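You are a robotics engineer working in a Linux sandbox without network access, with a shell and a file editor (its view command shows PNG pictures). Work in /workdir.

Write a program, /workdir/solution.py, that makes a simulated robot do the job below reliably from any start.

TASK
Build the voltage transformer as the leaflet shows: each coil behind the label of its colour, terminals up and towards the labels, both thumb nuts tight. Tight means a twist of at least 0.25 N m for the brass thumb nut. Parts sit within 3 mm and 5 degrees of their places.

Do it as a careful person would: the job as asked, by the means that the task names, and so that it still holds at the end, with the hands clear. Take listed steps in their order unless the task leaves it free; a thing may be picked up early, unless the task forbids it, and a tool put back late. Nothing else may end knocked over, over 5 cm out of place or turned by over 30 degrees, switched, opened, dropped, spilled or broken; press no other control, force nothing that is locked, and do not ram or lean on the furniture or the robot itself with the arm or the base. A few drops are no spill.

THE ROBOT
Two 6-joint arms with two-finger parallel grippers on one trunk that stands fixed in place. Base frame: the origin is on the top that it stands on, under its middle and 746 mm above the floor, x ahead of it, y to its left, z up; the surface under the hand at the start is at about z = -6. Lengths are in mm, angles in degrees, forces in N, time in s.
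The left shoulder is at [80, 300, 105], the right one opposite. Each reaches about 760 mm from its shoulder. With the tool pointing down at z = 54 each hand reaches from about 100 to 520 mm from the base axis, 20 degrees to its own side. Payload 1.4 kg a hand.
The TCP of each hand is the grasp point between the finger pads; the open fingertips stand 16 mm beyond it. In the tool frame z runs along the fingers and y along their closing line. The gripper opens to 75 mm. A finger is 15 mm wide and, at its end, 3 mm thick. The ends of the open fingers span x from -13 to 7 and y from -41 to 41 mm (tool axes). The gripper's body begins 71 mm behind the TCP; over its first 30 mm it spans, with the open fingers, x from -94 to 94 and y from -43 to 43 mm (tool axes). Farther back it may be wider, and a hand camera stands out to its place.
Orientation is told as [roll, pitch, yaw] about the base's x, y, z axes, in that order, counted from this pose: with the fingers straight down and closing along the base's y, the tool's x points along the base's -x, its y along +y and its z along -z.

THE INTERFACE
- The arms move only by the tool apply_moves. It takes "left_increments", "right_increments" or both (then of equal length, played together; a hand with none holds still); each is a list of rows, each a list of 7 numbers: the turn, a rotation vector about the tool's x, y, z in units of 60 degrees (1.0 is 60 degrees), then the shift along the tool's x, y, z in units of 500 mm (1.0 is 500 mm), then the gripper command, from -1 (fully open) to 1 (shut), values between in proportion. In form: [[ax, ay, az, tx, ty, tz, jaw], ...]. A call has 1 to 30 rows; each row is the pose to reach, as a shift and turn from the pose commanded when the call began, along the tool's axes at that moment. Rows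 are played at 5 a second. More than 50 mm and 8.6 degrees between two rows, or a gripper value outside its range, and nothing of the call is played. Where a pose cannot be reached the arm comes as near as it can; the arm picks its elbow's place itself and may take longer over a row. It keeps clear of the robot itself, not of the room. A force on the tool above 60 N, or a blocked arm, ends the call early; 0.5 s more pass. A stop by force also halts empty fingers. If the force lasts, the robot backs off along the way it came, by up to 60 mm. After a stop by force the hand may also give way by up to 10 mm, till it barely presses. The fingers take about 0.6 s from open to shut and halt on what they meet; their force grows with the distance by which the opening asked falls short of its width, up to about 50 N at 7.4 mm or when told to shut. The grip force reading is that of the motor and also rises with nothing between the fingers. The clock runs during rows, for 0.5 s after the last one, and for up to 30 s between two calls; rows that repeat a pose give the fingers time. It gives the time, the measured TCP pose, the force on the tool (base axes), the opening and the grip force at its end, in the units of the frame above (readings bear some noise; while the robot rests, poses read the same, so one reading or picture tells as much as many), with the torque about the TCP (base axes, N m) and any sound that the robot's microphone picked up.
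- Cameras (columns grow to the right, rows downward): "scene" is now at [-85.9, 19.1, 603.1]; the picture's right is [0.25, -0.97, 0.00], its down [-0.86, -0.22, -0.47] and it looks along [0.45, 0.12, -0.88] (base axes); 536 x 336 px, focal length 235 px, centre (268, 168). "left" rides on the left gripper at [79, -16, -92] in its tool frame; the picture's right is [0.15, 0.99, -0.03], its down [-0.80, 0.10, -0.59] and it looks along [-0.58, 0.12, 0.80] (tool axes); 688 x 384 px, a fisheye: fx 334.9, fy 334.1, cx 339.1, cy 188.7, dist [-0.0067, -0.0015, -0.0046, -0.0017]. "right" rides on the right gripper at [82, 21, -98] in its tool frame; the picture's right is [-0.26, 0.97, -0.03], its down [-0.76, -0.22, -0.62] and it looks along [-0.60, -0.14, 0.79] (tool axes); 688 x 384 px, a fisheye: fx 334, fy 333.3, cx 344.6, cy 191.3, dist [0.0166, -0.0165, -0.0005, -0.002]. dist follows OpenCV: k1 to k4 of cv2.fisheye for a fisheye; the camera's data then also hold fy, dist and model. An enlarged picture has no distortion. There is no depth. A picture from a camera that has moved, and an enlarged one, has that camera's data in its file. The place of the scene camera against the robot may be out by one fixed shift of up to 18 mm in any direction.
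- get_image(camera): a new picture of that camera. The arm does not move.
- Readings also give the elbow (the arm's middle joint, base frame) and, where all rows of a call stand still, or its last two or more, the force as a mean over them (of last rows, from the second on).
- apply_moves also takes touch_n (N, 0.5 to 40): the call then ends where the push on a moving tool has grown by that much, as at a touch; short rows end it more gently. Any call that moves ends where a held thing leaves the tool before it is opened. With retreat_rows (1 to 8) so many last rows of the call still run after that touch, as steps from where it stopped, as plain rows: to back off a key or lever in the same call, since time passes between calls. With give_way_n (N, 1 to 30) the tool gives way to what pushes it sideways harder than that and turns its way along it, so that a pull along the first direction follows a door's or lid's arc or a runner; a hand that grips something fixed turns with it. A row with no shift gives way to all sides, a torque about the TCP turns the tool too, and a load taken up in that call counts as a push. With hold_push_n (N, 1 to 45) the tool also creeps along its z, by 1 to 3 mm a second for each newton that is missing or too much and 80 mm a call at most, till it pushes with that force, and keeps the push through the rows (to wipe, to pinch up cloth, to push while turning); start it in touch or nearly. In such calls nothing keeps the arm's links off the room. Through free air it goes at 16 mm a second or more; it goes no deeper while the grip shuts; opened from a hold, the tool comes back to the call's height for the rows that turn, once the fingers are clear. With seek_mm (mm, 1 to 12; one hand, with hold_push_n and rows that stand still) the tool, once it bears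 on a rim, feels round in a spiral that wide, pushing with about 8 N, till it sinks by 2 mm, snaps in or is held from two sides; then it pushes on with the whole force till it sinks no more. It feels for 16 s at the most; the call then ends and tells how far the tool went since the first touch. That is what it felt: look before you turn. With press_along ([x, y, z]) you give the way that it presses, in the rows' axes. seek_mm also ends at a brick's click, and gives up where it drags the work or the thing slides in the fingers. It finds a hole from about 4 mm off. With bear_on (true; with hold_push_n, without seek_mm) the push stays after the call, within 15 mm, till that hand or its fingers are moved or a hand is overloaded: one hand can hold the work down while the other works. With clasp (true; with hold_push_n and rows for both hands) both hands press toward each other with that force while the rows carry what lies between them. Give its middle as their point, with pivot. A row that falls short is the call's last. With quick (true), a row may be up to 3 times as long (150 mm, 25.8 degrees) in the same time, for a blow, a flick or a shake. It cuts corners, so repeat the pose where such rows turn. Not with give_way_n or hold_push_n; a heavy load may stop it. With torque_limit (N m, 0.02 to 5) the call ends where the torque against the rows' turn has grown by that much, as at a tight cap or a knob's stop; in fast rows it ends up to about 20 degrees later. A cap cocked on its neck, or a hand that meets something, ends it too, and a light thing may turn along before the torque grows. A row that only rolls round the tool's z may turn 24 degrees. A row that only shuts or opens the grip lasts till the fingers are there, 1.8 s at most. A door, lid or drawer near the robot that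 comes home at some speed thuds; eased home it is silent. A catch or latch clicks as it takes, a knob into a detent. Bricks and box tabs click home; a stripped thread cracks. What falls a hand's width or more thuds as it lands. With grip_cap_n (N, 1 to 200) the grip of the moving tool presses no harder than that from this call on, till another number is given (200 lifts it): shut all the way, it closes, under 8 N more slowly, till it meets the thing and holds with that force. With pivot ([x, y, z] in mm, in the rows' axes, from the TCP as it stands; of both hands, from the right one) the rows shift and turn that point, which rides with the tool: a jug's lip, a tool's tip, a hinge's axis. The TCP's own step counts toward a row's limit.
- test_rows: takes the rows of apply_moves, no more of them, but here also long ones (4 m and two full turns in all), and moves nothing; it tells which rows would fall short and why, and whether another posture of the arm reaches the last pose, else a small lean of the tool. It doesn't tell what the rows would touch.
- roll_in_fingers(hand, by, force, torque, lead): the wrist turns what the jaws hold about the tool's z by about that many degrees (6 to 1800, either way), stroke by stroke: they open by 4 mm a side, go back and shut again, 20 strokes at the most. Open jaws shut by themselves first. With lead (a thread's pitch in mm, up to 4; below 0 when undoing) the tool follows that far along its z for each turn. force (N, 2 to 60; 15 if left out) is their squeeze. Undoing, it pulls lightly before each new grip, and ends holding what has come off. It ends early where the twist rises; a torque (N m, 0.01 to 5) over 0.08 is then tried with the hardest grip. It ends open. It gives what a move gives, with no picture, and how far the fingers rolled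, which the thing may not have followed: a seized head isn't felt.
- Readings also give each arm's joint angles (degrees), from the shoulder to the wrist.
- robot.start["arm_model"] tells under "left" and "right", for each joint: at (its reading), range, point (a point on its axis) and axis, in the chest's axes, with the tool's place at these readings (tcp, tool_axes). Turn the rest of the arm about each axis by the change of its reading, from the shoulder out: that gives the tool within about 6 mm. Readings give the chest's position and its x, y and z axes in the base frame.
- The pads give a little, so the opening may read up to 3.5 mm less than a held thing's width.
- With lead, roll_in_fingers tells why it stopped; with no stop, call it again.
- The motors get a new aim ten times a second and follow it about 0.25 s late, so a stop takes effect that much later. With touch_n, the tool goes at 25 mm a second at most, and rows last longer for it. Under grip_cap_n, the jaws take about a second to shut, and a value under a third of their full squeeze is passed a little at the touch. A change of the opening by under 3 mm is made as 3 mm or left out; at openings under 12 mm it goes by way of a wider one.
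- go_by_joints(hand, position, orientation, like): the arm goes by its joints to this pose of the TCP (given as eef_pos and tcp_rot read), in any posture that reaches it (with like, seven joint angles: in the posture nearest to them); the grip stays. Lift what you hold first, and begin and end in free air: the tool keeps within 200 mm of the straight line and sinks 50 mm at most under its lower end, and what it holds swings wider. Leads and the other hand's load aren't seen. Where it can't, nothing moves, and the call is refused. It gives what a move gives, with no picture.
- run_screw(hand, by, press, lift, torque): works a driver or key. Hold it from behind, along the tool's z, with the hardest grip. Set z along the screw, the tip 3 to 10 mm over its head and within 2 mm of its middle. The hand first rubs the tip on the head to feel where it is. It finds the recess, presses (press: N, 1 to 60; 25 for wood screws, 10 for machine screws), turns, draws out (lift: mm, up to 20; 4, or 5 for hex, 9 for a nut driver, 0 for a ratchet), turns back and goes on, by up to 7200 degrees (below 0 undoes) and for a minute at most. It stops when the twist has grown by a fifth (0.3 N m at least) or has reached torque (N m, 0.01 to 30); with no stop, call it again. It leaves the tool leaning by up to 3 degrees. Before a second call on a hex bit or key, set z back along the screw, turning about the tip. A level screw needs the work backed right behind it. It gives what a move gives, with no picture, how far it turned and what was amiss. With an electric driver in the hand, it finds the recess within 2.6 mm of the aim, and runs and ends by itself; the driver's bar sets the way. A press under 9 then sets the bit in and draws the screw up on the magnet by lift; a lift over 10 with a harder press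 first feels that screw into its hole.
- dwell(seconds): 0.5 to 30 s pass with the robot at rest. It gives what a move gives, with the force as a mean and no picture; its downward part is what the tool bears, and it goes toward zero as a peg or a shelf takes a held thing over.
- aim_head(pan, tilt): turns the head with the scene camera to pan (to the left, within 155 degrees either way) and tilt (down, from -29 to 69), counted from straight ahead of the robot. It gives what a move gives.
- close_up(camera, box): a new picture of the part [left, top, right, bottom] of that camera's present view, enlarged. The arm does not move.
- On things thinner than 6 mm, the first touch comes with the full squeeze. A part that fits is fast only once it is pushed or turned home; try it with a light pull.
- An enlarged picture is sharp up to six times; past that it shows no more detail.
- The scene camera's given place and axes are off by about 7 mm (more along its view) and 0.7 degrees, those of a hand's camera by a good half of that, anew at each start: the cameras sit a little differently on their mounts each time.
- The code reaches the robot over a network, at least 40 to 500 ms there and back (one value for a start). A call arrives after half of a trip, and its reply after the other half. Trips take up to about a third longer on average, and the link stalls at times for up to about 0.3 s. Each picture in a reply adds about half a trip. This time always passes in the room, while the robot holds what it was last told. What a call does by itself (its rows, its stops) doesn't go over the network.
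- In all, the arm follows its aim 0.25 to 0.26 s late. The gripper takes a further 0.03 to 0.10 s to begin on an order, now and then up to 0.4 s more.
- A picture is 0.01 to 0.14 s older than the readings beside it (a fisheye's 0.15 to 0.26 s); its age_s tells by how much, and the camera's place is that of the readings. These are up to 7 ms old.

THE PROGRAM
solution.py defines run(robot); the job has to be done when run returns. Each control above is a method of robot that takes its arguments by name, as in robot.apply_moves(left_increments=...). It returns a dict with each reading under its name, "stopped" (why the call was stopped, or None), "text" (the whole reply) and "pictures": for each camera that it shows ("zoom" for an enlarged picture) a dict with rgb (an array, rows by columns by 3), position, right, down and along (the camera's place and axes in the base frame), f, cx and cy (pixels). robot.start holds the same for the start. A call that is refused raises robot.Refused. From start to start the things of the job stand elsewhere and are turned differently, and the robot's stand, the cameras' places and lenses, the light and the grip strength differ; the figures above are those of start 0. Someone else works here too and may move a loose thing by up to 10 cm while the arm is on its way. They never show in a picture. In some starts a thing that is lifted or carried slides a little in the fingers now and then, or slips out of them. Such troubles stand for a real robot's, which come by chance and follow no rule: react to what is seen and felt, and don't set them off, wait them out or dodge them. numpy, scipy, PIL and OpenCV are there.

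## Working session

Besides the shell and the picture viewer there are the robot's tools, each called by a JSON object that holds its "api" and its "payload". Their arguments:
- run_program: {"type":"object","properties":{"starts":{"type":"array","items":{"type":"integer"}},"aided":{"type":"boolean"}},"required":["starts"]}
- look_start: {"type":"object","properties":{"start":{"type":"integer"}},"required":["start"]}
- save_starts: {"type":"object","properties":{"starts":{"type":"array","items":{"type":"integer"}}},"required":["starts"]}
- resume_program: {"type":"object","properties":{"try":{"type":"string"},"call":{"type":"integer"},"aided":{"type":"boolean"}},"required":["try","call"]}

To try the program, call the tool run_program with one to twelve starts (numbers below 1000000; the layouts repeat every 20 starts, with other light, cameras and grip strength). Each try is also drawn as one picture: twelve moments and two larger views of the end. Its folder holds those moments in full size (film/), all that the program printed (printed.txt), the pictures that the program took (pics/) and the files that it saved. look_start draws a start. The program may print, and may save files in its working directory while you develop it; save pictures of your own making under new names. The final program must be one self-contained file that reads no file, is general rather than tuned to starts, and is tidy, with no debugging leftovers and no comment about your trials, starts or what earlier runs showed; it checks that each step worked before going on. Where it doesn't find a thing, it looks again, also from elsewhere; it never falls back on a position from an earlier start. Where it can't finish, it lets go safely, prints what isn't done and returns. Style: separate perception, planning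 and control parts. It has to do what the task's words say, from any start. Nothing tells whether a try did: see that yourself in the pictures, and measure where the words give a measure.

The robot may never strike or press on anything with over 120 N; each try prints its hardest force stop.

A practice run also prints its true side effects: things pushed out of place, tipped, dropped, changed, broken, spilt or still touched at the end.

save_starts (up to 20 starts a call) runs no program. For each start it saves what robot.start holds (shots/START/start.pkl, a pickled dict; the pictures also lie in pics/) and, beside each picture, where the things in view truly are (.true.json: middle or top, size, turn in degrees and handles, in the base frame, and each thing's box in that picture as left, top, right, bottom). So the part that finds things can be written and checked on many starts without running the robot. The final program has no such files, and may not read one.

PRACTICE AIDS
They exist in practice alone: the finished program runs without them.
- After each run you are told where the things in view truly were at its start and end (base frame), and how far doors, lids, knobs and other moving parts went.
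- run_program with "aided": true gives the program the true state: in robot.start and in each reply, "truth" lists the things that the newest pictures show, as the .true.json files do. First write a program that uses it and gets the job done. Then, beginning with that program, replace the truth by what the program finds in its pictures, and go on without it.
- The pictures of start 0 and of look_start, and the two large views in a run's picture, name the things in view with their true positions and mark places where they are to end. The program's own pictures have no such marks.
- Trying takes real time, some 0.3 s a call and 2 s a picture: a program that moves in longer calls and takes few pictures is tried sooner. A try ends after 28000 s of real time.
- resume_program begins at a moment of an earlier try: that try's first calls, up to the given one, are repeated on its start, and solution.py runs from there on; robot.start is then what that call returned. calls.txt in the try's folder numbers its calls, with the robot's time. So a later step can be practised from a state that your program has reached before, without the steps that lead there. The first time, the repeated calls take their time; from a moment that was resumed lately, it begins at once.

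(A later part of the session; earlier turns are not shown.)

```bash
cd /workdir && wc -l src/*.py && cat src/a_geometry.py src/b_parts.py src/c_arm.py
```

```text
   256 src/a_geometry.py
   132 src/b_parts.py
   109 src/c_arm.py
   209 src/d_vision.py
   238 src/e_world.py
   309 src/f_eyes.py
   422 src/g_plan.py
   206 src/h_control.py
   409 src/i_job.py
  2290 total
"""Builds the voltage transformer: collars, coils, yoke, clamp bar and thumb nuts, in that order.

Lengths are in mm and angles in degrees. A pose is a 4 x 4 matrix, and a twist is a small change
of pose: a rotation vector followed by a shift.
"""
import contextlib
import functools
import itertools
import math
import re
from dataclasses import dataclass, field

import cv2
import numpy as np
from scipy.sparse.csgraph import dijkstra
from scipy.spatial import ConvexHull
from scipy.spatial.transform import Rotation

# ======================================================================================
# Geometry
# ======================================================================================

X, Y, Z = np.eye(3)
norm = np.linalg.norm


def shift(x=0.0, y=0.0, z=0.0):
    pose = np.eye(4)
    pose[:3, 3] = x, y, z
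    return pose


def turn(vector):
    """The pose that turns by a rotation vector."""
    pose = np.eye(4)
    pose[:3, :3] = cv2.Rodrigues(np.radians(np.asarray(vector, float)))[0]
    return pose


def inverse(pose):
    result = np.eye(4)
    result[:3, :3] = pose[:3, :3].T
    result[:3, 3] = -pose[:3, 3] @ pose[:3, :3]
    return result


def carry(pose, points):
    return np.asarray(points, float) @ pose[:3, :3].T + pose[:3, 3]


def from_twist(twist):
    pose = turn(twist[:3])
    pose[:3, 3] = twist[3:]
    return pose


def to_twist(pose):
    return np.r_[Rotation.from_matrix(pose[:3, :3]).as_rotvec(degrees=True), pose[:3, 3]]


def blend(start, end, share):
    return start @ from_twist(share * to_twist(inverse(start) @ end))


def unit(vectors):
    return vectors / np.maximum(norm(vectors, axis=-1, keepdims=True), 1e-9)


def angle_between(a, b):
    return math.degrees(math.atan2(norm(np.cross(a, b)), np.dot(a, b)))


def heading(vector):
    return math.degrees(math.atan2(vector[1], vector[0]))


def pieces(length, step):
    return max(1, math.ceil(length / step - 1e-6))


class Solid:
    """A convex body, given by its corners."""

    def __init__(self, corners):
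        self.corners = np.array(corners, float)
        self.planes = np.unique(ConvexHull(self.corners).equations.round(5), axis=0)

    @classmethod
    def box(cls, xs, ys, zs):
        return cls(list(itertools.product(xs, ys, zs)))

    @classmethod
    def drum(cls, x, y, radius, zs, sides=12):
        angles = np.arange(sides) * 2 * math.pi / sides
        return cls([(x + radius * math.cos(a), y + radius * math.sin(a), z)
                    for a in angles for z in zs])

    def moved(self, pose):
        return Solid(carry(pose, self.corners))

    def ribs(self, step):
        """Points along all edges."""
        touching = np.abs(self.planes[:, :3] @ self.corners.T + self.planes[:, 3:]) < 1e-2
        shared = touching.T.astype(int) @ touching.astype(int)
        ends = [(self.corners[i], self.corners[j]) for i, j in np.argwhere(np.triu(shared, 1) > 1)]
        return np.vstack([self.corners]
                         + [np.linspace(a, b, pieces(norm(b - a), step) + 1)[1:-1] for a, b in ends])

    def hides(self, points, eye, margin):
        """Whether the body, grown by the margin, lies between each point and the eye."""
        near = self.planes[:, :3] @ points.T + self.planes[:, 3:] - margin
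        far = (self.planes[:, :3] @ eye + self.planes[:, 3] - margin)[:, None]
        crossing = near / np.where(np.abs(near - far) < 1e-9, 1e-9, near - far)
        enters = np.where(near > 0, np.where(far > 0, 2.0, crossing), 0.0).max(axis=0)
        leaves = np.where((near <= 0) & (far > 0), crossing, 1.0).min(axis=0)
        return enters < leaves


class Body:
    """Solids that move together, made ready for distance checks."""

    def __init__(self, solids, step=5.0):
        self.solids = solids
        self.points = np.vstack([solid.ribs(step) for solid in solids])
        self.planes = np.vstack([solid.planes for solid in solids])
        self.firsts = np.cumsum([0] + [len(solid.planes) for solid in solids[:-1]])
        self.low, self.high = self.points.min(axis=0), self.points.max(axis=0)
        self.middle = (self.low + self.high) / 2
        self.radius = norm(self.points - self.middle, axis=1).max()

    def gap_to_points(self, points, far):
        points = points[(np.maximum(self.low - points, points - self.high) < max(far, 0)).all(axis=1)]
        if not len(points):
            return far
        heights = self.planes[:, :3] @ points.T + self.planes[:, 3:]
        return min(far, np.maximum.reduceat(heights, self.firsts).min())

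    def gap(self, pose, other, other_pose, far):
        """A lower bound of the distance between two bodies, cut off at far."""
        relative = inverse(pose) @ other_pose
        if norm(carry(relative, other.middle) - self.middle) > self.radius + other.radius + far:
            return far
        return min(self.gap_to_points(carry(relative, other.points), far),
                   other.gap_to_points(carry(inverse(relative), self.points), far))


# A face beside a level edge, by the outward and the upward part of its normal.
TOP, BOTTOM, WALL, INNER_WALL, SLOPE = (0, 1), (0, -1), (1, 0), (-1, 0), (0.707, 0.707)


class Shape:
    """A rigid thing: the solids that fill it and points on the edges that a camera sees."""

    def __init__(self, step):
        self.step = step
        self.solids = []
        self.edges = np.zeros((0, 13))  # point, direction, both faces' normals, bevel
        self.pins = np.zeros((0, 4))  # point on an upright axis, radius

    def line(self, start, end, face, other_face, bevel=0.0):
        start, end = np.array(start, float), np.array(end, float)
        count = pieces(norm(end - start), self.step)
        rows = [np.r_[start + (end - start) * (k + 0.75) / (count + 0.5), unit(end - start),
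                      face, other_face, bevel] for k in range(count)]
        self.edges = np.vstack([self.edges, rows])

    def outline(self, xs, ys, z, faces=(TOP, TOP), bevel=0.0):
        """A level rectangle between two faces."""
        for sign, x, y in zip((-1, 1), xs, ys):
            for start, end, out in (((x, ys[0], z), (x, ys[1], z), sign * X),
                                    ((xs[0], y, z), (xs[1], y, z), sign * Y)):
                self.line(start, end, *(a * out + b * Z for a, b in faces), bevel)

    def circle(self, x, y, z, radius, faces=(TOP, TOP), bevel=0.0, count=16):
        """A level circle between two faces."""
        angles = np.arange(count) * 2 * math.pi / count
        rows = [np.r_[radius * out + (x, y, z), np.cross(Z, out),
                      np.ravel([a * out + b * Z for a, b in faces]), bevel]
                for out in np.c_[np.cos(angles), np.sin(angles), np.zeros(count)]]
        self.edges = np.vstack([self.edges, rows])

    def uprights(self, xs, ys, zs, bevel=0.0):
        for (i, x), (j, y) in itertools.product(zip((-1, 1), xs), zip((-1, 1), ys)):
            self.line((x, y, zs[0]), (x, y, zs[1]), i * X, j * Y, bevel)

    def block(self, xs, ys, zs, bevel):
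        self.solids.append(Solid.box(xs, ys, zs))
        self.outline(xs, ys, zs[1], (TOP, WALL), bevel)
        self.outline(xs, ys, zs[0], (BOTTOM, WALL), bevel)
        if zs[1] - zs[0] > 5:
            self.uprights(xs, ys, zs, bevel)

    def chamfered_block(self, xs, ys, zs, chamfer):
        inner_xs, inner_ys = ((low + chamfer, high - chamfer) for low, high in (xs, ys))
        shoulder = zs[1] - chamfer
        self.solids.append(Solid([*itertools.product(xs, ys, (zs[0], shoulder)),
                                  *itertools.product(inner_xs, inner_ys, zs[1:])]))
        self.outline(inner_xs, inner_ys, zs[1], (TOP, SLOPE))
        self.outline(xs, ys, shoulder, (SLOPE, WALL))

    def pin(self, x, y, radius, zs):
        self.solids.append(Solid.drum(x, y, radius, zs))
        heights = np.linspace(zs[0] + 1.5, zs[1] - 1.5, pieces(zs[1] - zs[0], 0.7 * self.step))
        self.pins = np.vstack([self.pins, [(x, y, z, radius) for z in heights]])

    def joined(self, other, pose):
        """This shape with another one standing upright on it at the pose."""
        shape = Shape(self.step)
        shape.solids = self.solids + [solid.moved(pose) for solid in other.solids]
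        turned = [other.edges[:, k:k + 3] @ pose[:3, :3].T for k in (3, 6, 9)]
        moved = np.hstack([carry(pose, other.edges[:, :3]), *turned, other.edges[:, 12:]])
        shape.edges = np.vstack([self.edges, moved])
        shape.pins = np.vstack([self.pins, np.c_[carry(pose, other.pins[:, :3]), other.pins[:, 3]]])
        return shape

    def body(self):
        return Body(self.solids)

    def bottom(self, pose):
        return (self.body.points @ pose[2, :3]).min() + pose[2, 3]

    def levelled(self, pose, height):
        """The nearest pose in which the shape lies flat at that height."""
        upright = np.abs(pose[2, :3]).argmax()
        axis = pose[:3, upright] * np.sign(pose[2, upright])
        middle = shift(*carry(pose, self.body.middle))
        pose = middle @ turn(angle_between(axis, Z) * unit(np.cross(axis, Z))) @ inverse(middle) @ pose
        return shift(z=height - self.bottom(pose)) @ pose

    def seen_from(self, eye):
        """Points on the edges in sight, the edges' directions and how unsharp they are."""
        point, direction, first, second = (self.edges[:, k:k + 3] for k in (0, 3, 6, 9))
        bevel = self.edges[:, 12]
        sight = unit(eye - point)
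        a, b = (first * sight).sum(axis=1), (second * sight).sum(axis=1)
        crease = (a > 0) & (b > 0)
        share = np.where(crease, 0.5 + 0.3 * np.abs(first[:, 2]), (a > b) == (a + b > 0))[:, None]
        point = point - bevel[:, None] * (share * first + (1 - share) * second)
        facing = np.maximum(a, b) > 0.05
        probes = self.edges[facing, :3] + 0.1 * (first + second)[facing]

        axis, radius = self.pins[:, :3], self.pins[:, 3:]
        level = (eye - axis) * (1, 1, 0)
        lean = np.minimum(radius / np.maximum(norm(level, axis=1, keepdims=True), 1e-6), 1.0)
        flanks = np.vstack([axis + radius * (lean * unit(level) + side * np.sqrt(1 - lean ** 2)
                                             * np.cross(Z, unit(level))) for side in (-1, 1)])
        points = np.vstack([point[facing], flanks])
        directions = np.vstack([direction[facing], np.tile(Z, (len(flanks), 1))])
        blurs = np.r_[np.where(crease, 0.6, 0.15)[facing] * bevel[facing], np.zeros(len(flanks))]
        probes = np.vstack([probes, flanks])
        free = np.ones(len(points), bool)
        for solid in self.solids:
            free[free] = ~solid.hides(probes[free], eye, -0.05)
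        return points[free], directions[free], blurs[free]


# ======================================================================================
# The things of the job. Each has its origin under its middle, with z up. The core's labels and
# a coil's terminals are on the -y side.
# ======================================================================================

LIMB_X, LIMB_WIDTH = 35.0, 28.0
RAIL_TOP, LIMB_TOP, STUD_TOP = 38.9, 102.0, 150.0
COLLAR_HEIGHT, COIL_HEIGHT, YOKE_HEIGHT, BAR_HEIGHT, NUT_HEIGHT = 9.0, 52.0, 26.0, 9.0, 13.0
LABEL_XS, LABEL_YS, LABEL_Z = (38.0, 82.0), (-49.0, -33.0), 10.5
TERMINAL = np.array([13.0, -22.2, 62.2])
THREAD_PITCH, THREAD_LENGTH = 1.0, 6.0
SEAT_PLAY = 0.5


def both(half):
    return -half, half


def core_shape():
    shape = Shape(4.0)
    shape.chamfered_block(both(95), both(55), (0, 10.3), 2.05)
    shape.solids.append(Solid.box(both(49), both(14), (10, RAIL_TOP)))
    for side in (-1, 1):
        shape.block(both(63.1), sorted((side * 14, side * 28.1)), (36.4, RAIL_TOP), 0.4)
        shape.block(both(63.1), sorted((side * 14, side * 27.0)), (10.3, 12.7), 0.4)
        shape.solids.append(Solid.box(both(63), sorted((side * 14, side * 16.5)), (10, RAIL_TOP)))
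        xs = (side * LIMB_X - 14, side * LIMB_X + 14)
        shape.chamfered_block(xs, both(14), (RAIL_TOP, LIMB_TOP), 1.8)
        shape.uprights(xs, both(14), (RAIL_TOP, LIMB_TOP - 2))
        shape.pin(side * LIMB_X, 0, 2.88, (LIMB_TOP, STUD_TOP))
        shape.circle(side * LIMB_X, 0, STUD_TOP, 2.88, (TOP, WALL), 0.8, 8)
        shape.outline(sorted(side * x for x in LABEL_XS), LABEL_YS, LABEL_Z)
    return shape


def collar_shape():
    shape = Shape(2.5)
    shape.block(both(27), both(27), (0, COLLAR_HEIGHT), 0.65)
    shape.outline(both(14.6), both(14.6), COLLAR_HEIGHT, (TOP, INNER_WALL), 0.65)
    return shape


def coil_shape():
    shape = Shape(3.0)
    shape.block(both(28), both(28), (0, 3), 0.6)
    shape.block(both(28), both(28), (COIL_HEIGHT - 3, COIL_HEIGHT), 0.6)
    shape.outline(both(14.55), both(14.55), COIL_HEIGHT, (TOP, INNER_WALL), 0.6)
    shape.solids.append(Solid.box(both(26), both(26), (2, COIL_HEIGHT - 2)))
    for x, y, z in (TERMINAL, TERMINAL * (-1, 1, 1)):
        shape.solids.append(Solid.drum(x, y, 3.5, (COIL_HEIGHT, z), 8))
        shape.circle(x, y, z, 3.5, count=10)
    return shape


def beam_shape(half_length, half_width, height):
    shape = Shape(3.0)
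    shape.block(both(half_length), both(half_width), (0, height), 0.35)
    for x in both(LIMB_X):
        shape.circle(x, 0, height, 3.5, (TOP, INNER_WALL), 0.3)
    return shape


def nut_shape():
    shape = Shape(1.8)
    shape.pin(0, 0, 13.0, (3.0, NUT_HEIGHT))
    shape.solids.append(Solid.drum(0, 0, 7.8, (0, 3), 8))
    shape.circle(0, 0, NUT_HEIGHT, 12.2, (TOP, SLOPE), count=52)
    shape.circle(0, 0, NUT_HEIGHT, 4.15, count=20)
    shape.circle(0, 0, 3.0, 13.0, (BOTTOM, WALL), 0.7, 44)
    shape.circle(0, 0, 0.0, 7.8, (BOTTOM, WALL), 0.5, 28)
    shape.circle(0, 0, 0.0, 4.15, (BOTTOM, BOTTOM), count=20)
    return shape


def leaflet_shape():
    shape = Shape(8.0)
    foot, head = (-96.5, 2.0), (47.0, 262.0)
    shape.solids += [Solid([(x, y + back, z) for x in both(210) for y, z in (foot, head) for back in (0, 7)]),
                     Solid([(x, y, z) for x in both(140) for y, z in (foot, head, (96, 0))]),
                     Solid.box(both(210), both(96), (0, 4))]
    corners = [(-210, *foot), (210, *foot), (210, *head), (-210, *head)]
    front = unit(np.cross(X, np.subtract(corners[2], corners[1])))
    for start, end in zip(corners, corners[1:] + corners[:1]):
        shape.line(start, end, front, front, 2.0)
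    return shape


@dataclass(frozen=True, eq=False)
class Kind:
    name: str
    shape: Shape
    colour: str
    clarity: float  # the least share of its edges that shows in a picture
    symmetry: int  # in how many ways, turned about z, it is the same
    lookalikes: int  # in how many ways its outline is the same
    tumbles: tuple = ()  # rotation vectors that turn it onto other faces on which it can lie
    marks: tuple = ()  # points that tell lookalike ways apart
    mark_colours: tuple = ()

    def rests(self):
        """The poses in which it can lie on the origin, the upright one first."""
        centred = shift(z=-self.shape.body.middle[2])
        return [np.eye(4)] + [self.shape.levelled(turn(vector) @ centred, 0) for vector in self.tumbles]


LABEL_SPOTS = tuple((side * x, y, LABEL_Z) for side in (-1, 1)
                    for x in np.linspace(LABEL_XS[0] + 3, LABEL_XS[1] - 3, 6)
                    for y in (LABEL_YS[0] + 2, LABEL_YS[1] - 2))
TERMINAL_SPOTS = tuple(TERMINAL * (side, 1, 1) + (x, y, -1) for side in (-1, 1)
                       for x in both(1.5) for y in both(1.5))

ON_ANY_SIDE = (90 * X, -90 * X, 90 * Y, -90 * Y)

LEAFLET = Kind("leaflet", leaflet_shape(), "paper", 0.75, 1, 1)
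CORE = Kind("core", core_shape(), "grey", 0.55, 1, 2, (), LABEL_SPOTS, ("red", "blue"))
COLLAR = Kind("collar", collar_shape(), "buff", 0.7, 4, 4)
RED_COIL = Kind("red coil", coil_shape(), "red", 0.62, 1, 4, ON_ANY_SIDE, TERMINAL_SPOTS, ("brass",))
BLUE_COIL = Kind("blue coil", coil_shape(), "blue", 0.62, 1, 4, ON_ANY_SIDE, TERMINAL_SPOTS, ("brass", "buff"))
YOKE = Kind("yoke", beam_shape(49, 14, YOKE_HEIGHT), "grey", 0.78, 2, 2, (90 * X, 90 * Y))
BAR = Kind("clamp bar", beam_shape(56, 13, BAR_HEIGHT), "brown", 0.72, 2, 2)
NUT = Kind("thumb nut", nut_shape(), "brass", 0.55, 24, 24, (90 * X, 180 * X))

# The leaflet's steps: each part with the x and z of its seat, x counted towards the red label.
STEPS = [
    [(COLLAR, x, RAIL_TOP) for x in both(LIMB_X)],
    [(coil, x, RAIL_TOP + COLLAR_HEIGHT) for coil, x in zip((BLUE_COIL, RED_COIL), both(LIMB_X))],
    [(YOKE, 0.0, LIMB_TOP)],
    [(BAR, 0.0, LIMB_TOP + YOKE_HEIGHT)],
    [(NUT, x, LIMB_TOP + YOKE_HEIGHT + BAR_HEIGHT) for x in both(LIMB_X)],
]

# ======================================================================================
# The robot's build. Joint angles are counted alike for both arms: base, shoulder, elbow, wrist
# pitch, wrist swing and roll, all zero with the upper arm upright and the tool pointing down.
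# ======================================================================================

SIDES = {"left": 1, "right": -1}
DOWN = turn(180 * Y)
UPPER_ARM, FOREARM, WRIST_DROP = 264.0, (245.0, 0.0, 60.0), 74.0
TOOL_OFFSET = np.array([44.0, 0.0, 166.3])
JOINT_LOW = np.array([-148.0, -88.0, -68.0, -178.0, -80.0, -118.0])
JOINT_HIGH = np.array([148.0, 118.0, 85.0, -2.0, 80.0, 118.0])
FULL_OPENING = 75.0
PAD = np.array([(7, 10), (4.5, 16.3), (-6, 16.3), (-18.3, 2.7), (-29.5, -14), (7, -14)])  # x, z


def arm_root(side):
    return np.array([60.0, 300.0 * SIDES[side], 105.0])


def read_joints(reading, side):
    base, shoulder, _, elbow, pitch, swing, roll = reading[side + "_joint angles"]
    sign = SIDES[side]
    return np.array([-sign * base, shoulder, elbow - 90, pitch - 90, sign * (swing - 90), sign * roll])


def read_tool(reading, side):
    pose = shift(*reading[side + "_eef_pos"])
    pose[:3, :3] = Rotation.from_euler("xyz", reading[side + "_tcp_rot"], degrees=True).as_matrix()
    return pose @ DOWN


def link_poses(joints):
    """The poses of upper arm, forearm, wrist and tool, from the arm's root."""
    upper = turn(joints[0] * Z) @ shift(20) @ turn(joints[1] * Y)
    fore = upper @ shift(z=UPPER_ARM) @ turn(joints[2] * Y)
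    wrist = fore @ shift(*FOREARM) @ turn(joints[3] * Y) @ shift(z=-WRIST_DROP)
    tool = wrist @ turn(joints[4] * X) @ turn(joints[5] * Z) @ DOWN @ shift(*TOOL_OFFSET)
    return np.array([upper, fore, wrist, tool])


def solve_joints(tools):
    """The joint angles for tool poses given from the arm's root, whatever their limits."""
    wrist = tools[..., :3, 3] - tools[..., :3, :3] @ TOOL_OFFSET
    base = np.arctan2(wrist[..., 1], wrist[..., 0])
    cos, sin = np.cos(base)[..., None], np.sin(base)[..., None]
    axes = tools[..., :3, :3] * (-1, 1, -1)
    ahead = cos * axes[..., 0, :] + sin * axes[..., 1, :]
    aside = cos * axes[..., 1, :] - sin * axes[..., 0, :]
    lean = np.arctan2(ahead[..., 2], axes[..., 2, 2])
    swing = -np.arcsin(np.clip(aside[..., 2], -1, 1))
    roll = np.arctan2(aside[..., 0], aside[..., 1])
    out = np.hypot(wrist[..., 0], wrist[..., 1]) - 20 + WRIST_DROP * np.sin(lean)
    up = wrist[..., 2] + WRIST_DROP * np.cos(lean)
    fore = norm(FOREARM)
    bend = np.arccos(np.clip((out ** 2 + up ** 2 - UPPER_ARM ** 2 - fore ** 2)
                             / (2 * UPPER_ARM * fore), -1, 1))
    shoulder = np.arctan2(out, up) - np.arctan2(fore * np.sin(bend), UPPER_ARM + fore * np.cos(bend))
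    elbow = bend - math.atan2(FOREARM[0], FOREARM[2])
    return np.degrees(np.stack([base, shoulder, elbow, lean - shoulder - elbow, swing, roll], axis=-1))


def joint_room(joints):
    """How far the joints are from the nearest limit."""
    return np.minimum(joints - JOINT_LOW, JOINT_HIGH - joints).min(axis=-1)


LINK_BODIES = [
    Body([Solid.box(both(26), both(31), (36, 226)), Solid.box(both(36), both(42), (226, UPPER_ARM + 36))], 20),
    Body([Solid.box((-36, 60), both(40), (-36, 92)), Solid.box((0, 278), both(33), (28, 92))], 20),
    Body([Solid.box((-32, 45), both(35), (-32, WRIST_DROP + 32))], 15),
]
ARM_FOOT = Body([Solid.box(both(38), both(102), (-115, -85)), Solid.drum(0, 0, 56, (-85, 36))], 20)
MAST = Body([Solid.drum(0, 0, 62, (-10, 22)), Solid.box(both(26), both(26), (0, 60)),
             Solid([(x + lean, y, z) for x in both(18) for y in both(18)
                    for lean, z in ((0, 0), (-78, 400))])], 20)
HEAD = Body([Solid.box((-160, -55), both(55), (400, 660))], 20)


@functools.lru_cache(maxsize=None)
def finger_body(opening):
    """Both fingers, in the tool's frame."""
    slices = [PAD, [(7, -14), (-29.5, -14), (-56, -45), (7, -45)],
              [(7, -45), (-56, -45), (-94, -60), (-94, -71), (7, -71)]]
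    return Body([Solid([(x, side * (opening / 2 + back * np.interp(z, (-60, -14, 17), (25, 6.3, 2.8))), z)
                        for x, z in outline for back in (0, 1)])
                 for side in (-1, 1) for outline in slices], 6)


def palm_body(mount):
    """The gripper behind the fingers and the camera at its mount, in the tool's frame."""
    camera = Solid.box(both(13), both(13), (-26, 2)).moved(mount)
    ends = [carry(mount, (0, 0, -18)), np.array([-20, 0, -125])]
    bracket = Solid([end + corner for end in ends for corner in itertools.product(*[both(6)] * 3)])
    return Body([Solid.box((-94, 7), both(56), (-97, -71)), Solid.drum(-44, 0, 32, (-170, -97), 8),
                 Solid.box((-95, -70), both(20), (-128, -97)), camera, bracket], 8)


def fingertip_shape():
    """The outline of the open fingers as the hand's own camera sees it."""
    shape = Shape(1.2)
    outline = [(-39.1, 0, -28), (-18.3, 0, 2.7), (-6, 0, 16.6), (4.5, 0.3, 16.6), (4.5, 2.8, 16.6),
               (7, 6.3, -13.6), (7, 8.8, -20)]
    for side in (-1, 1):
        points = [(x, side * (FULL_OPENING / 2 + y), z) for x, y, z in outline]
        for start, end in zip(points, points[1:]):
            shape.line(start, end, X, X)
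    return shape
```

```bash
cd /workdir && cat src/g_plan.py
```

```text
# ======================================================================================
# Planning: clear paths, grips and the way of a part to its seat
# ======================================================================================

LEVERS = np.radians([450, 450, 380, 240, 180, 110])  # mm that the hand goes for a degree of each joint
FOLDED = np.array([0.0, -32.0, -6.0, -20.0, 0.0, 0.0])
HOVER = STUD_TOP + 12  # height on the core at which a part is brought over the studs
APPROACH_SLACK, RELEASE_SLACK = 18.0, 9.0  # how much wider than a part the fingers open
SLIDES = {COLLAR: 54.0, RED_COIL: 44.0, BLUE_COIL: 44.0}  # how far a part may slide home by itself
STROKE_OPENING, STROKE_STEP = 39.0, 6.0
DRAG_LENGTH = 60.0
CORE_REACH = 530.0  # how far from an arm the core may stand for parts to be brought over its studs


def distance_from_arms(pose):
    return min(norm((pose[:3, 3] - arm_root(side))[:2]) for side in SIDES)


def other(side):
    return "right" if side == "left" else "left"


class Clearance:
    """What one arm has to keep clear of, with the other arm where it is or else folded."""

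    def __init__(self, world, side, but=None, folded=False):
        self.world, self.arm = world, world.arms[side]
        twin = world.arms[other(side)]
        self.obstacles = [(body, pose, 6.0) for body, pose in world.fixtures()]
        self.obstacles += [(body, pose, 18.0 if folded else 10.0) for body, pose in
                           twin.bodies(FOLDED if folded else twin.joints, twin.opening)]
        self.obstacles += [(thing.shape.body, world.pose(thing), 8.0 if thing.kind is LEAFLET else 0.0)
                           for thing in world.things if thing.place not in (None, side) and thing is not but]
        self.middles = np.array([carry(pose, body.middle) for body, pose, _ in self.obstacles])
        self.radii = np.array([body.radius + extra for body, _, extra in self.obstacles])

    def body_gap(self, body, pose, far):
        near = norm(self.middles - carry(pose, body.middle), axis=1) < self.radii + body.radius + far
        for obstacle, where, extra in itertools.compress(self.obstacles, near):
            if body is not LINK_BODIES[0] or obstacle is not ARM_FOOT:
                far = body.gap(pose, obstacle, where, far + extra) - extra
        return far

    def gaps(self, joints, opening, far, in_transit=False):
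        """Each link's distance from all else. The fingers may be at the table, except in transit."""
        bodies = self.arm.bodies(joints, opening)
        load = self.world.held_by(self.arm.side)
        if in_transit and load:
            bodies.append((load.shape.body, bodies[-1][1] @ load.local))
        gaps = np.array([self.body_gap(body, pose, far) for body, pose in bodies], float)
        for index, (body, pose) in enumerate(bodies[3:], 3):
            gaps[index] = body.gap(pose, *bodies[0], gaps[index])
            if in_transit or body is self.arm.palm:
                lowest = (body.points @ pose[2, :3]).min() + pose[2, 3]
                gaps[index] = min(gaps[index], lowest - self.world.table_height)
        return gaps

    def overhang(self, joints):
        """How far the hand reaches out past the table, where walls may be."""
        tool = self.arm.root @ link_poses(joints)[-1]
        return max(0.0, self.world.overhang(carry(tool, self.arm.palm.points[::8])).max())


def plan_path(world, side, goal, opening, margin=22.0):
    """Joint postures that lead the arm to the goal in straight, clear legs, or None."""
    clearance, start = Clearance(world, side), world.arms[side].joints
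    end_gaps = [(end, clearance.gaps(end, opening, margin + 2, True)) for end in (start, goal)]
    overhang = 20 + max(map(clearance.overhang, (start, goal)))

    def spare(joints):
        if clearance.overhang(joints) > overhang:
            return -1.0
        needed = np.min([gaps - 1.5 + 0.1 * norm((joints - end) * LEVERS) for end, gaps in end_gaps], axis=0)
        needed[0] = min(needed[0], margin / 3)
        return (clearance.gaps(joints, opening, margin + 25, True) - np.minimum(needed, margin)).min()

    def is_clear(a, b):
        length, gone = norm((b - a) * LEVERS), 6.0
        while gone < length:
            room = spare(a + (b - a) * gone / length)
            if room < 0:
                return False
            gone += 10 + room
        return True

    if is_clear(start, goal):
        return [goal]
    random = np.random.default_rng(0)
    for count, scatter in ((40, 0.5), (120, 1.0)):
        shares = np.clip(random.uniform(-0.3, 1.3, (count, 1)) + random.normal(0, 0.2, (count, 6)), 0, 1)
        vias = start + (goal - start) * shares + scatter * random.normal(
            (0, -16, -8, -4, 0, 0), (10, 14, 16, 12, 8, 8), (count, 6))
        vias = np.clip(vias, JOINT_LOW + 6, JOINT_HIGH - 6)
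        nodes = np.array([start, goal, *(via for via in vias if spare(via) >= 0)])
        lengths = norm((nodes[:, None] - nodes) * LEVERS, axis=2) ** 1.15 + 1
        checked = set()
        while len(checked) < 8 * count:
            onward = dijkstra(lengths, indices=1, return_predecessors=True)[1]
            if onward[0] < 0:
                break
            route = [0]
            while route[-1] != 1:
                leg = route[-1], onward[route[-1]]
                if leg not in checked and not is_clear(*nodes[list(leg)]):
                    lengths[leg] = lengths[leg[::-1]] = np.inf
                checked.add(leg)
                if lengths[leg] == np.inf:
                    break
                route.append(leg[1])
            else:
                return list(nodes[route[1:]])
    return None


@dataclass(frozen=True, eq=False)
class Grip:
    pose: np.ndarray  # of the tool, in the part's frame
    width: float
    cost: float = 0.0


def grips_of(kind, rest=np.eye(4)):
    """The ways to hold a part that lies so: fingers flat on two sides, leaning about their closing line."""
    corners = kind.shape.body.points
    corners = carry(rest, corners[corners[:, 2] <= COIL_HEIGHT])
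    low, high = corners.min(axis=0), corners.max(axis=0)
    foot = inverse(rest) @ shift(*(low + high)[:2] / 2)
    spots = np.mgrid[-30:8:0.5, -14:17:0.5].reshape(2, -1).T
    sides = ConvexHull(PAD).equations
    pad = np.insert(spots[(spots @ sides[:, :2].T + sides[:, 2] <= 0.2).all(axis=1)], 1, 0, axis=1)
    yaws = range(0, 360 // kind.symmetry if abs(rest[2, 2]) > 0.5 else 360, 90)
    grips = []
    for yaw, tilt, aside in itertools.product(yaws, range(-48, 67, 6), (-15, 0, 15) if kind is COLLAR else (0,)):
        width = (high - low)[0 if yaw % 180 else 1]
        lean = turn(-tilt * Y) @ DOWN
        points = carry(lean, pad)
        height = max(1.5, high[2] - 22) - points[:, 2].min()
        middle = points[points[:, 2] + height < high[2], 0].mean()
        if 20 < width < FULL_OPENING - 12:
            grips.append(Grip(foot @ turn(yaw * Z) @ shift(aside - middle, 0, height) @ lean, width,
                              (tilt / 50) ** 2 + abs(aside) / 30))
    return grips


def lowest(points, poses):
    """For each pose, the height of the lowest of the points."""
    return (poses[..., 2, :3] @ points.T).min(axis=-1) + poses[..., 2, 3]


def backed_off(tools, share=1.0, rise=None):
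    """The tool poses at a share of their way out: straight up by a rise, else up and along the fingers."""
    tools = np.array(tools)
    tools[..., :3, 3] += share * (48 * unit(Z - tools[..., :3, 2]) if rise is None else rise * Z)
    return tools


def room_at(arm, tools):
    """How many degrees the arm's joints have to spare at the tool poses."""
    return joint_room(arm.motors_for(arm.joints_for(tools)))


def free_radius(world, part, spots):
    """How far each spot on the table is from its edge and from all things but the part."""
    radius = -world.overhang(spots)
    for body, pose in world.fixtures() + [(thing.shape.body, world.pose(thing))
                                          for thing in world.lying() if thing is not part]:
        local = carry(inverse(pose), np.c_[spots, np.full(len(spots), world.table_height + 5)])
        radius = np.minimum(radius, norm(local - np.clip(local, body.low, body.high), axis=1))
    return radius


def spread_out(points, merit, spacing, count):
    """The best of the points, no two of them nearer than the spacing."""
    chosen, merit = [], np.array(merit, float)
    while len(chosen) < count and merit.max(initial=-np.inf) > -np.inf:
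        chosen.append(points[merit.argmax()])
        merit[norm(points - chosen[-1], axis=1) < spacing] = -np.inf
    return chosen


def free_spots(world, part, count):
    """Places on the table where the part can be set down."""
    spots = np.mgrid[80:560:20, -420:421:20].reshape(2, -1).T
    radius = np.minimum(free_radius(world, part, spots), 130)
    merit = np.where(radius > part.shape.body.radius + 20, radius - 0.1 * np.abs(spots[:, 1]), -np.inf)
    return spread_out(spots, merit, 65, count)


def vantages(world, point, count):
    """Postures in which a free hand's camera sees the point, from directions well apart."""
    cameras = shift(*point) @ np.array([
        turn(yaw * Z) @ turn(lean * Y) @ shift(z=distance) @ DOWN @ turn(roll * Z)
        for yaw, lean, distance, roll in itertools.product(range(0, 360, 30), (25, 45, 65), (220, 320, 450),
                                                           range(0, 360, 30))])
    options = [(norm(camera[:3, 3] - point) / 200 - min(room, 20) / 20, side, camera)
               for side, arm in world.arms.items() if not world.held_by(side)
               for camera, room in zip(cameras, room_at(arm, cameras @ inverse(arm.mount))) if room > 3]
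    clearances = {side: Clearance(world, side, folded=True) for side in SIDES}
    chosen, sights = [], []
    for _, side, camera in sorted(options, key=lambda option: option[0]):
        if len(chosen) < count and all(angle_between(camera[:3, 2], sight) > 45 for sight in sights):
            clearance = clearances[side]
            joints = clearance.arm.joints_for(camera @ inverse(clearance.arm.mount))
            if (clearance.gaps(joints, FULL_OPENING, 40, True)[1:].min() >= 30 and not clearance.overhang(joints)
                    and not any(solid.hides(carry(inverse(pose), [point]), carry(inverse(pose), camera[:3, 3]), 0)
                                for body, pose, _ in clearance.obstacles for solid in body.solids)):
                chosen.append((side, joints))
                sights.append(camera[:3, 2])
    return chosen


@dataclass
class Hold:
    """An arm holding a part at one pose."""
    side: str
    grip: Grip
    pose: np.ndarray
    rise: float  # how far the way out leads straight up, or None on the table
    is_seat: bool
    short_by: float  # how far above a seat the fingers have to let go


def likeness(failures, side, tools):
    """What it costs that tool poses resemble those of failed attempts, each of them (side, tool)."""
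    cost = np.zeros(len(tools))
    for failed_side, failed in failures:
        if failed_side == side:
            apart = norm(tools[:, :3, 3] - failed[:3, 3], axis=1) / 50
            turned = norm(tools[:, :3, :3] - failed[:3, :3], axis=(1, 2)) / 0.4
            cost += np.exp(-apart ** 2) * (0.5 + np.exp(-turned ** 2))
    return cost


class Router:
    """Finds how a part gets to its seat, set down and taken anew on the way where need be."""

    REGRIP_COST = 5.0

    def __init__(self, world, part, seat, failures):
        self.world, self.part, self.failures = world, part, failures
        self.clearances = {side: Clearance(world, side, part, folded=True) for side in SIDES}
        self.rests = part.kind.rests if part.tumbled else part.kind.rests[:1]
        self.hands = [(side, grip) for rest in self.rests for grip in grips_of(part.kind, rest) for side in SIDES]
        if part.place in SIDES:
            self.hands.append((part.place, Grip(inverse(part.local), world.arms[part.place].opening + 2)))
        self.rises = {0: HOVER - seat[2, 3]}  # at the stations on the core, the way up past the studs
        if part.place == "core":
            self.rises[1] = HOVER - part.local[2, 3]
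        self.ways = np.array([turn(yaw * Z) for yaw in np.arange(0, 360, 360 / part.kind.symmetry)])
        self.stations, self.short_by = [], {}
        self.costs = np.zeros((0, len(self.hands), len(self.ways)))
        self.add_stations([world.pose(world.core) @ seat])
        self.add_stations([world.pose(part)])
        if part.place in SIDES:
            self.costs[1] = np.inf

    def add_stations(self, poses):
        """Rates each hand, grip and way round at these poses of the part by the joints' room."""
        rise = self.rises.get(len(self.stations))
        costs = np.full((len(poses), *self.costs.shape[1:]), np.inf)
        for index, (side, grip) in enumerate(self.hands):
            tools = np.reshape(poses, (-1, 1, 4, 4)) @ (self.ways @ grip.pose)
            pads = np.vstack([np.insert(PAD, 1, y, axis=1) for y in both((grip.width + APPROACH_SLACK) / 2)])
            fair = (lowest(pads, tools) > self.world.table_height + 0.5) & (tools[..., 2, 2] < -0.3)
            fair &= np.abs(tools[..., 2, 1]) < 0.5
            tools = tools[fair]
            room = room_at(self.world.arms[side], np.array([tools, backed_off(tools, 1, rise)])).min(axis=0)
            cost = grip.cost / 2 + 4 * np.exp(-room.clip(0) / 5) + 6 * np.abs(tools[:, 2, 1])
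            costs[:, index][fair] = np.where(room > 1.5, cost + likeness(self.failures, side, tools), np.inf)
        self.stations += poses
        self.costs = np.concatenate([self.costs, costs])

    def add_free_spots(self):
        self.add_stations([self.world.on_table(*spot, yaw) @ rest
                           for spot in free_spots(self.world, self.part, 12 if self.part.tumbled else 24)
                           for rest in self.rests
                           for yaw in range(0, 360 // self.part.kind.symmetry if abs(rest[2, 2]) > 0.5 else 360, 30)])

    def check(self, station, hand, way):
        """Adds what obstacles cost to one rating."""
        side, grip = self.hands[hand]
        clearance = self.clearances[side]
        tool = self.stations[station] @ self.ways[way] @ grip.pose
        rise, slack = self.rises.get(station), APPROACH_SLACK if station else RELEASE_SLACK
        gap, short_by, cost = 20.0, np.inf, clearance.overhang(clearance.arm.joints_for(tool)) / 40
        for share in (1, 0.5, 0) if rise is None else np.linspace(1, 0, pieces(rise, 6) + 1):
            pose = backed_off(tool, share, rise) if share else shift(z=2 if station else 4) @ tool
            here = clearance.gaps(clearance.arm.joints_for(pose), grip.width + slack, gap).min()
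            if not station and here < 8 and short_by <= SLIDES.get(self.part.kind, 0):
                break
            gap, short_by = here, 0 if station else share * rise
            if gap < 2:
                cost = np.inf
                break
        self.short_by[station, hand, way] = short_by
        self.costs[station, hand, way] += cost + short_by / 15 + 4 * math.exp(-max(gap, 0) / 5)

    def hold(self, station, hand, way):
        return Hold(*self.hands[hand], self.stations[station] @ self.ways[way], self.rises.get(station),
                    station == 0, self.short_by[station, hand, way])

    def cheapest(self):
        """The best route by the present ratings, as (station, hand, way) in order."""
        best = self.costs.min(axis=2)
        holding, links = best[0], []
        for _ in range(3):
            lying = best[1:] + holding
            via = best[1:] + lying.min(axis=1, keepdims=True) + self.REGRIP_COST
            links.append((np.where(via.min(axis=0) < holding, 1 + via.argmin(axis=0), 0), lying.argmin(axis=1)))
            holding = np.minimum(holding, via.min(axis=0))
        hand = len(self.hands) - 1 if self.part.place in SIDES else np.argmin(best[1] + holding)
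        route = [] if self.part.place in SIDES else [(1, hand)]
        for next_station, next_hand in reversed(links):
            station = next_station[hand]
            if station:
                route += [(station, hand), (station, next_hand[station - 1])]
                hand = route[-1][1]
        return [(*stop, self.costs[stop].argmin()) for stop in route + [(0, hand)]]

    def route(self):
        """The holds from where the part is to its seat, or None."""
        while True:
            route = self.cheapest()
            cost = sum(self.costs[stop] for stop in route)
            unchecked = [stop for stop in route if stop not in self.short_by]
            if cost > self.REGRIP_COST and len(self.stations) == 2:
                self.add_free_spots()
            elif cost == np.inf:
                return None
            elif not unchecked:
                trace("route", self.part.kind.name, round(cost, 1), len(self.short_by), [(self.hands[h][0], self.stations[s][:2, 3].round(), round(angle_between(self.hands[h][1].pose[:3, 0], Z) - 90), round(self.costs[s, h, w], 1), round(self.short_by[s, h, w])) for s, h, w in route])
                return [self.hold(*stop) for stop in route]
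            else:
                self.check(*min(unchecked))

    def is_beyond_reach(self):
        return np.isinf(self.costs[1]).all()

    def resting_place(self):
        """A hold in which the held part can be set down."""
        self.add_free_spots()
        while self.costs[1:, -1].min() < np.inf:
            station, way = np.unravel_index(self.costs[1:, -1].argmin(), self.costs[1:, -1].shape)
            stop = station + 1, len(self.hands) - 1, way
            if stop in self.short_by:
                return self.hold(*stop)
            self.check(*stop)
        raise Setback(f"there is no place for the {self.part.kind.name}")


def longest_run(flags):
    """The indices of the longest unbroken row of true flags round a circle."""
    breaks = np.flatnonzero(~np.r_[False, flags, flags, False])
    best = np.diff(breaks).argmax()
    return np.arange(breaks[best], breaks[best + 1] - 1) % len(flags)


def plan_stroke(world, nut, seat, failures):
    """How to turn a nut on its stud: (side, grip at the stroke's middle, half its angle), or None."""
    ways = np.array([turn(yaw * Z) for yaw in np.arange(0, 360, STROKE_STEP)])
    rises = np.array([shift(z=height) for height in (0, THREAD_LENGTH, THREAD_LENGTH + 20)])
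    clearances = {side: Clearance(world, side, nut, folded=True) for side in SIDES}
    options = []
    for side, grip in itertools.product(SIDES, grips_of(NUT)):
        grips = shift(z=2) @ ways @ grip.pose
        tools = world.pose(world.core) @ seat @ grips
        fair = room_at(world.arms[side], rises[:, None] @ tools).min(axis=0) > 3
        cost = 40 * grip.cost + 20 * likeness(failures, side, tools).max()
        options.append((min(180, STROKE_STEP * len(longest_run(fair))) - cost, cost, side, grips, tools, fair))
    best, stroke = -np.inf, None
    for hope, cost, side, grips, tools, fair in sorted(options, key=lambda option: -option[0]):
        if hope > best:
            fair[fair] = [(clearances[side].gaps(joints, STROKE_OPENING, 8) > (6, 6, 6, 5, 2.5)).all()
                          and clearances[side].overhang(joints) < 40 for joints in world.arms[side].joints_for(tools[fair])]
            run = longest_run(fair)
            half = min(90, STROKE_STEP * ((len(run) - 1) // 2))
            if half > 0 and 2 * half - cost > best:
                best, stroke = 2 * half - cost, (side, grips[run[len(run) // 2]], half)
    return stroke


def fingertips_on(world, part, side):
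    """Tool poses that set the shut fingertips on a part's top."""
    pose, fingers = world.pose(part), finger_body(0).points
    top = np.r_[carry(pose, part.shape.body.middle)[:2], carry(pose, part.shape.body.points)[:, 2].max()]
    outward = heading(top - arm_root(side))
    tools = np.array([turn((outward + yaw) * Z) @ turn(-tilt * Y) @ turn(roll * Z) @ DOWN for yaw, tilt, roll
                      in itertools.product(range(-30, 31, 10), range(10, 71, 5), range(-120, 121, 10))])
    tips = fingers[(tools[:, 2, :3] @ fingers.T).argmin(axis=1)]
    tools[:, :3, 3] = top - (tools[:, :3, :3] @ tips[..., None])[..., 0]
    return tools[(tips[:, 2] > 15) & (lowest(world.arms[side].palm.points, tools) > world.table_height + 10)]


def limb_grips(world):
    """Tool poses that hold the bare core by the top of a limb, which is as wide as the yoke."""
    return np.array([world.pose(world.core) @ shift(x, 0, LIMB_TOP - YOKE_HEIGHT) @ turn(yaw * Z) @ grip.pose
                     for grip in grips_of(YOKE) for x in both(LIMB_X) for yaw in range(0, 360, 90)])


def plan_drag(world, thing, failures):
    """How a hand draws a far thing nearer over the table: (side, tool pose, shift), or None."""
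    outline, is_core = carry(world.pose(thing), thing.shape.body.points[::3]), thing is world.core
    options = []
    for side, arm in world.arms.items():
        tools = limb_grips(world) if is_core else fingertips_on(world, thing, side)
        rooms = room_at(arm, np.array([tools, backed_off(tools)])).min(axis=0)
        for slant in range(-60, 61, 15):
            pull = DRAG_LENGTH * turn((heading(arm_root(side) - outline.mean(axis=0)) + slant) * Z)[:3, 0]
            lane = free_radius(world, thing, np.linspace(outline + pull / 3, outline + pull, 3).reshape(-1, 3)[:, :2]).min()
            costs = 4 * np.exp(-rooms.clip(0) / 5) + 4 * math.exp(-max(lane, 0) / 15) + abs(slant) / 40
            costs += likeness(failures, side, tools)
            options += [(cost, side, tool, pull) for cost, tool, room in zip(costs, tools, rooms) if room > 1 and lane > 3]
    clearances = {side: Clearance(world, side, None if is_core else thing, folded=True) for side in SIDES}
    opening = LIMB_WIDTH + APPROACH_SLACK if is_core else 0
    options.sort(key=lambda option: option[0])
    for needed, (_, side, tool, pull) in itertools.product((5, (-2, 3, 3, 3, 3)), options):
        if all((clearances[side].gaps(world.arms[side].joints_for(pose), opening, 8) > needed).all()
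               for pose in (tool, shift(*pull) @ tool, backed_off(tool))):
            return side, tool, pull
    return None
```

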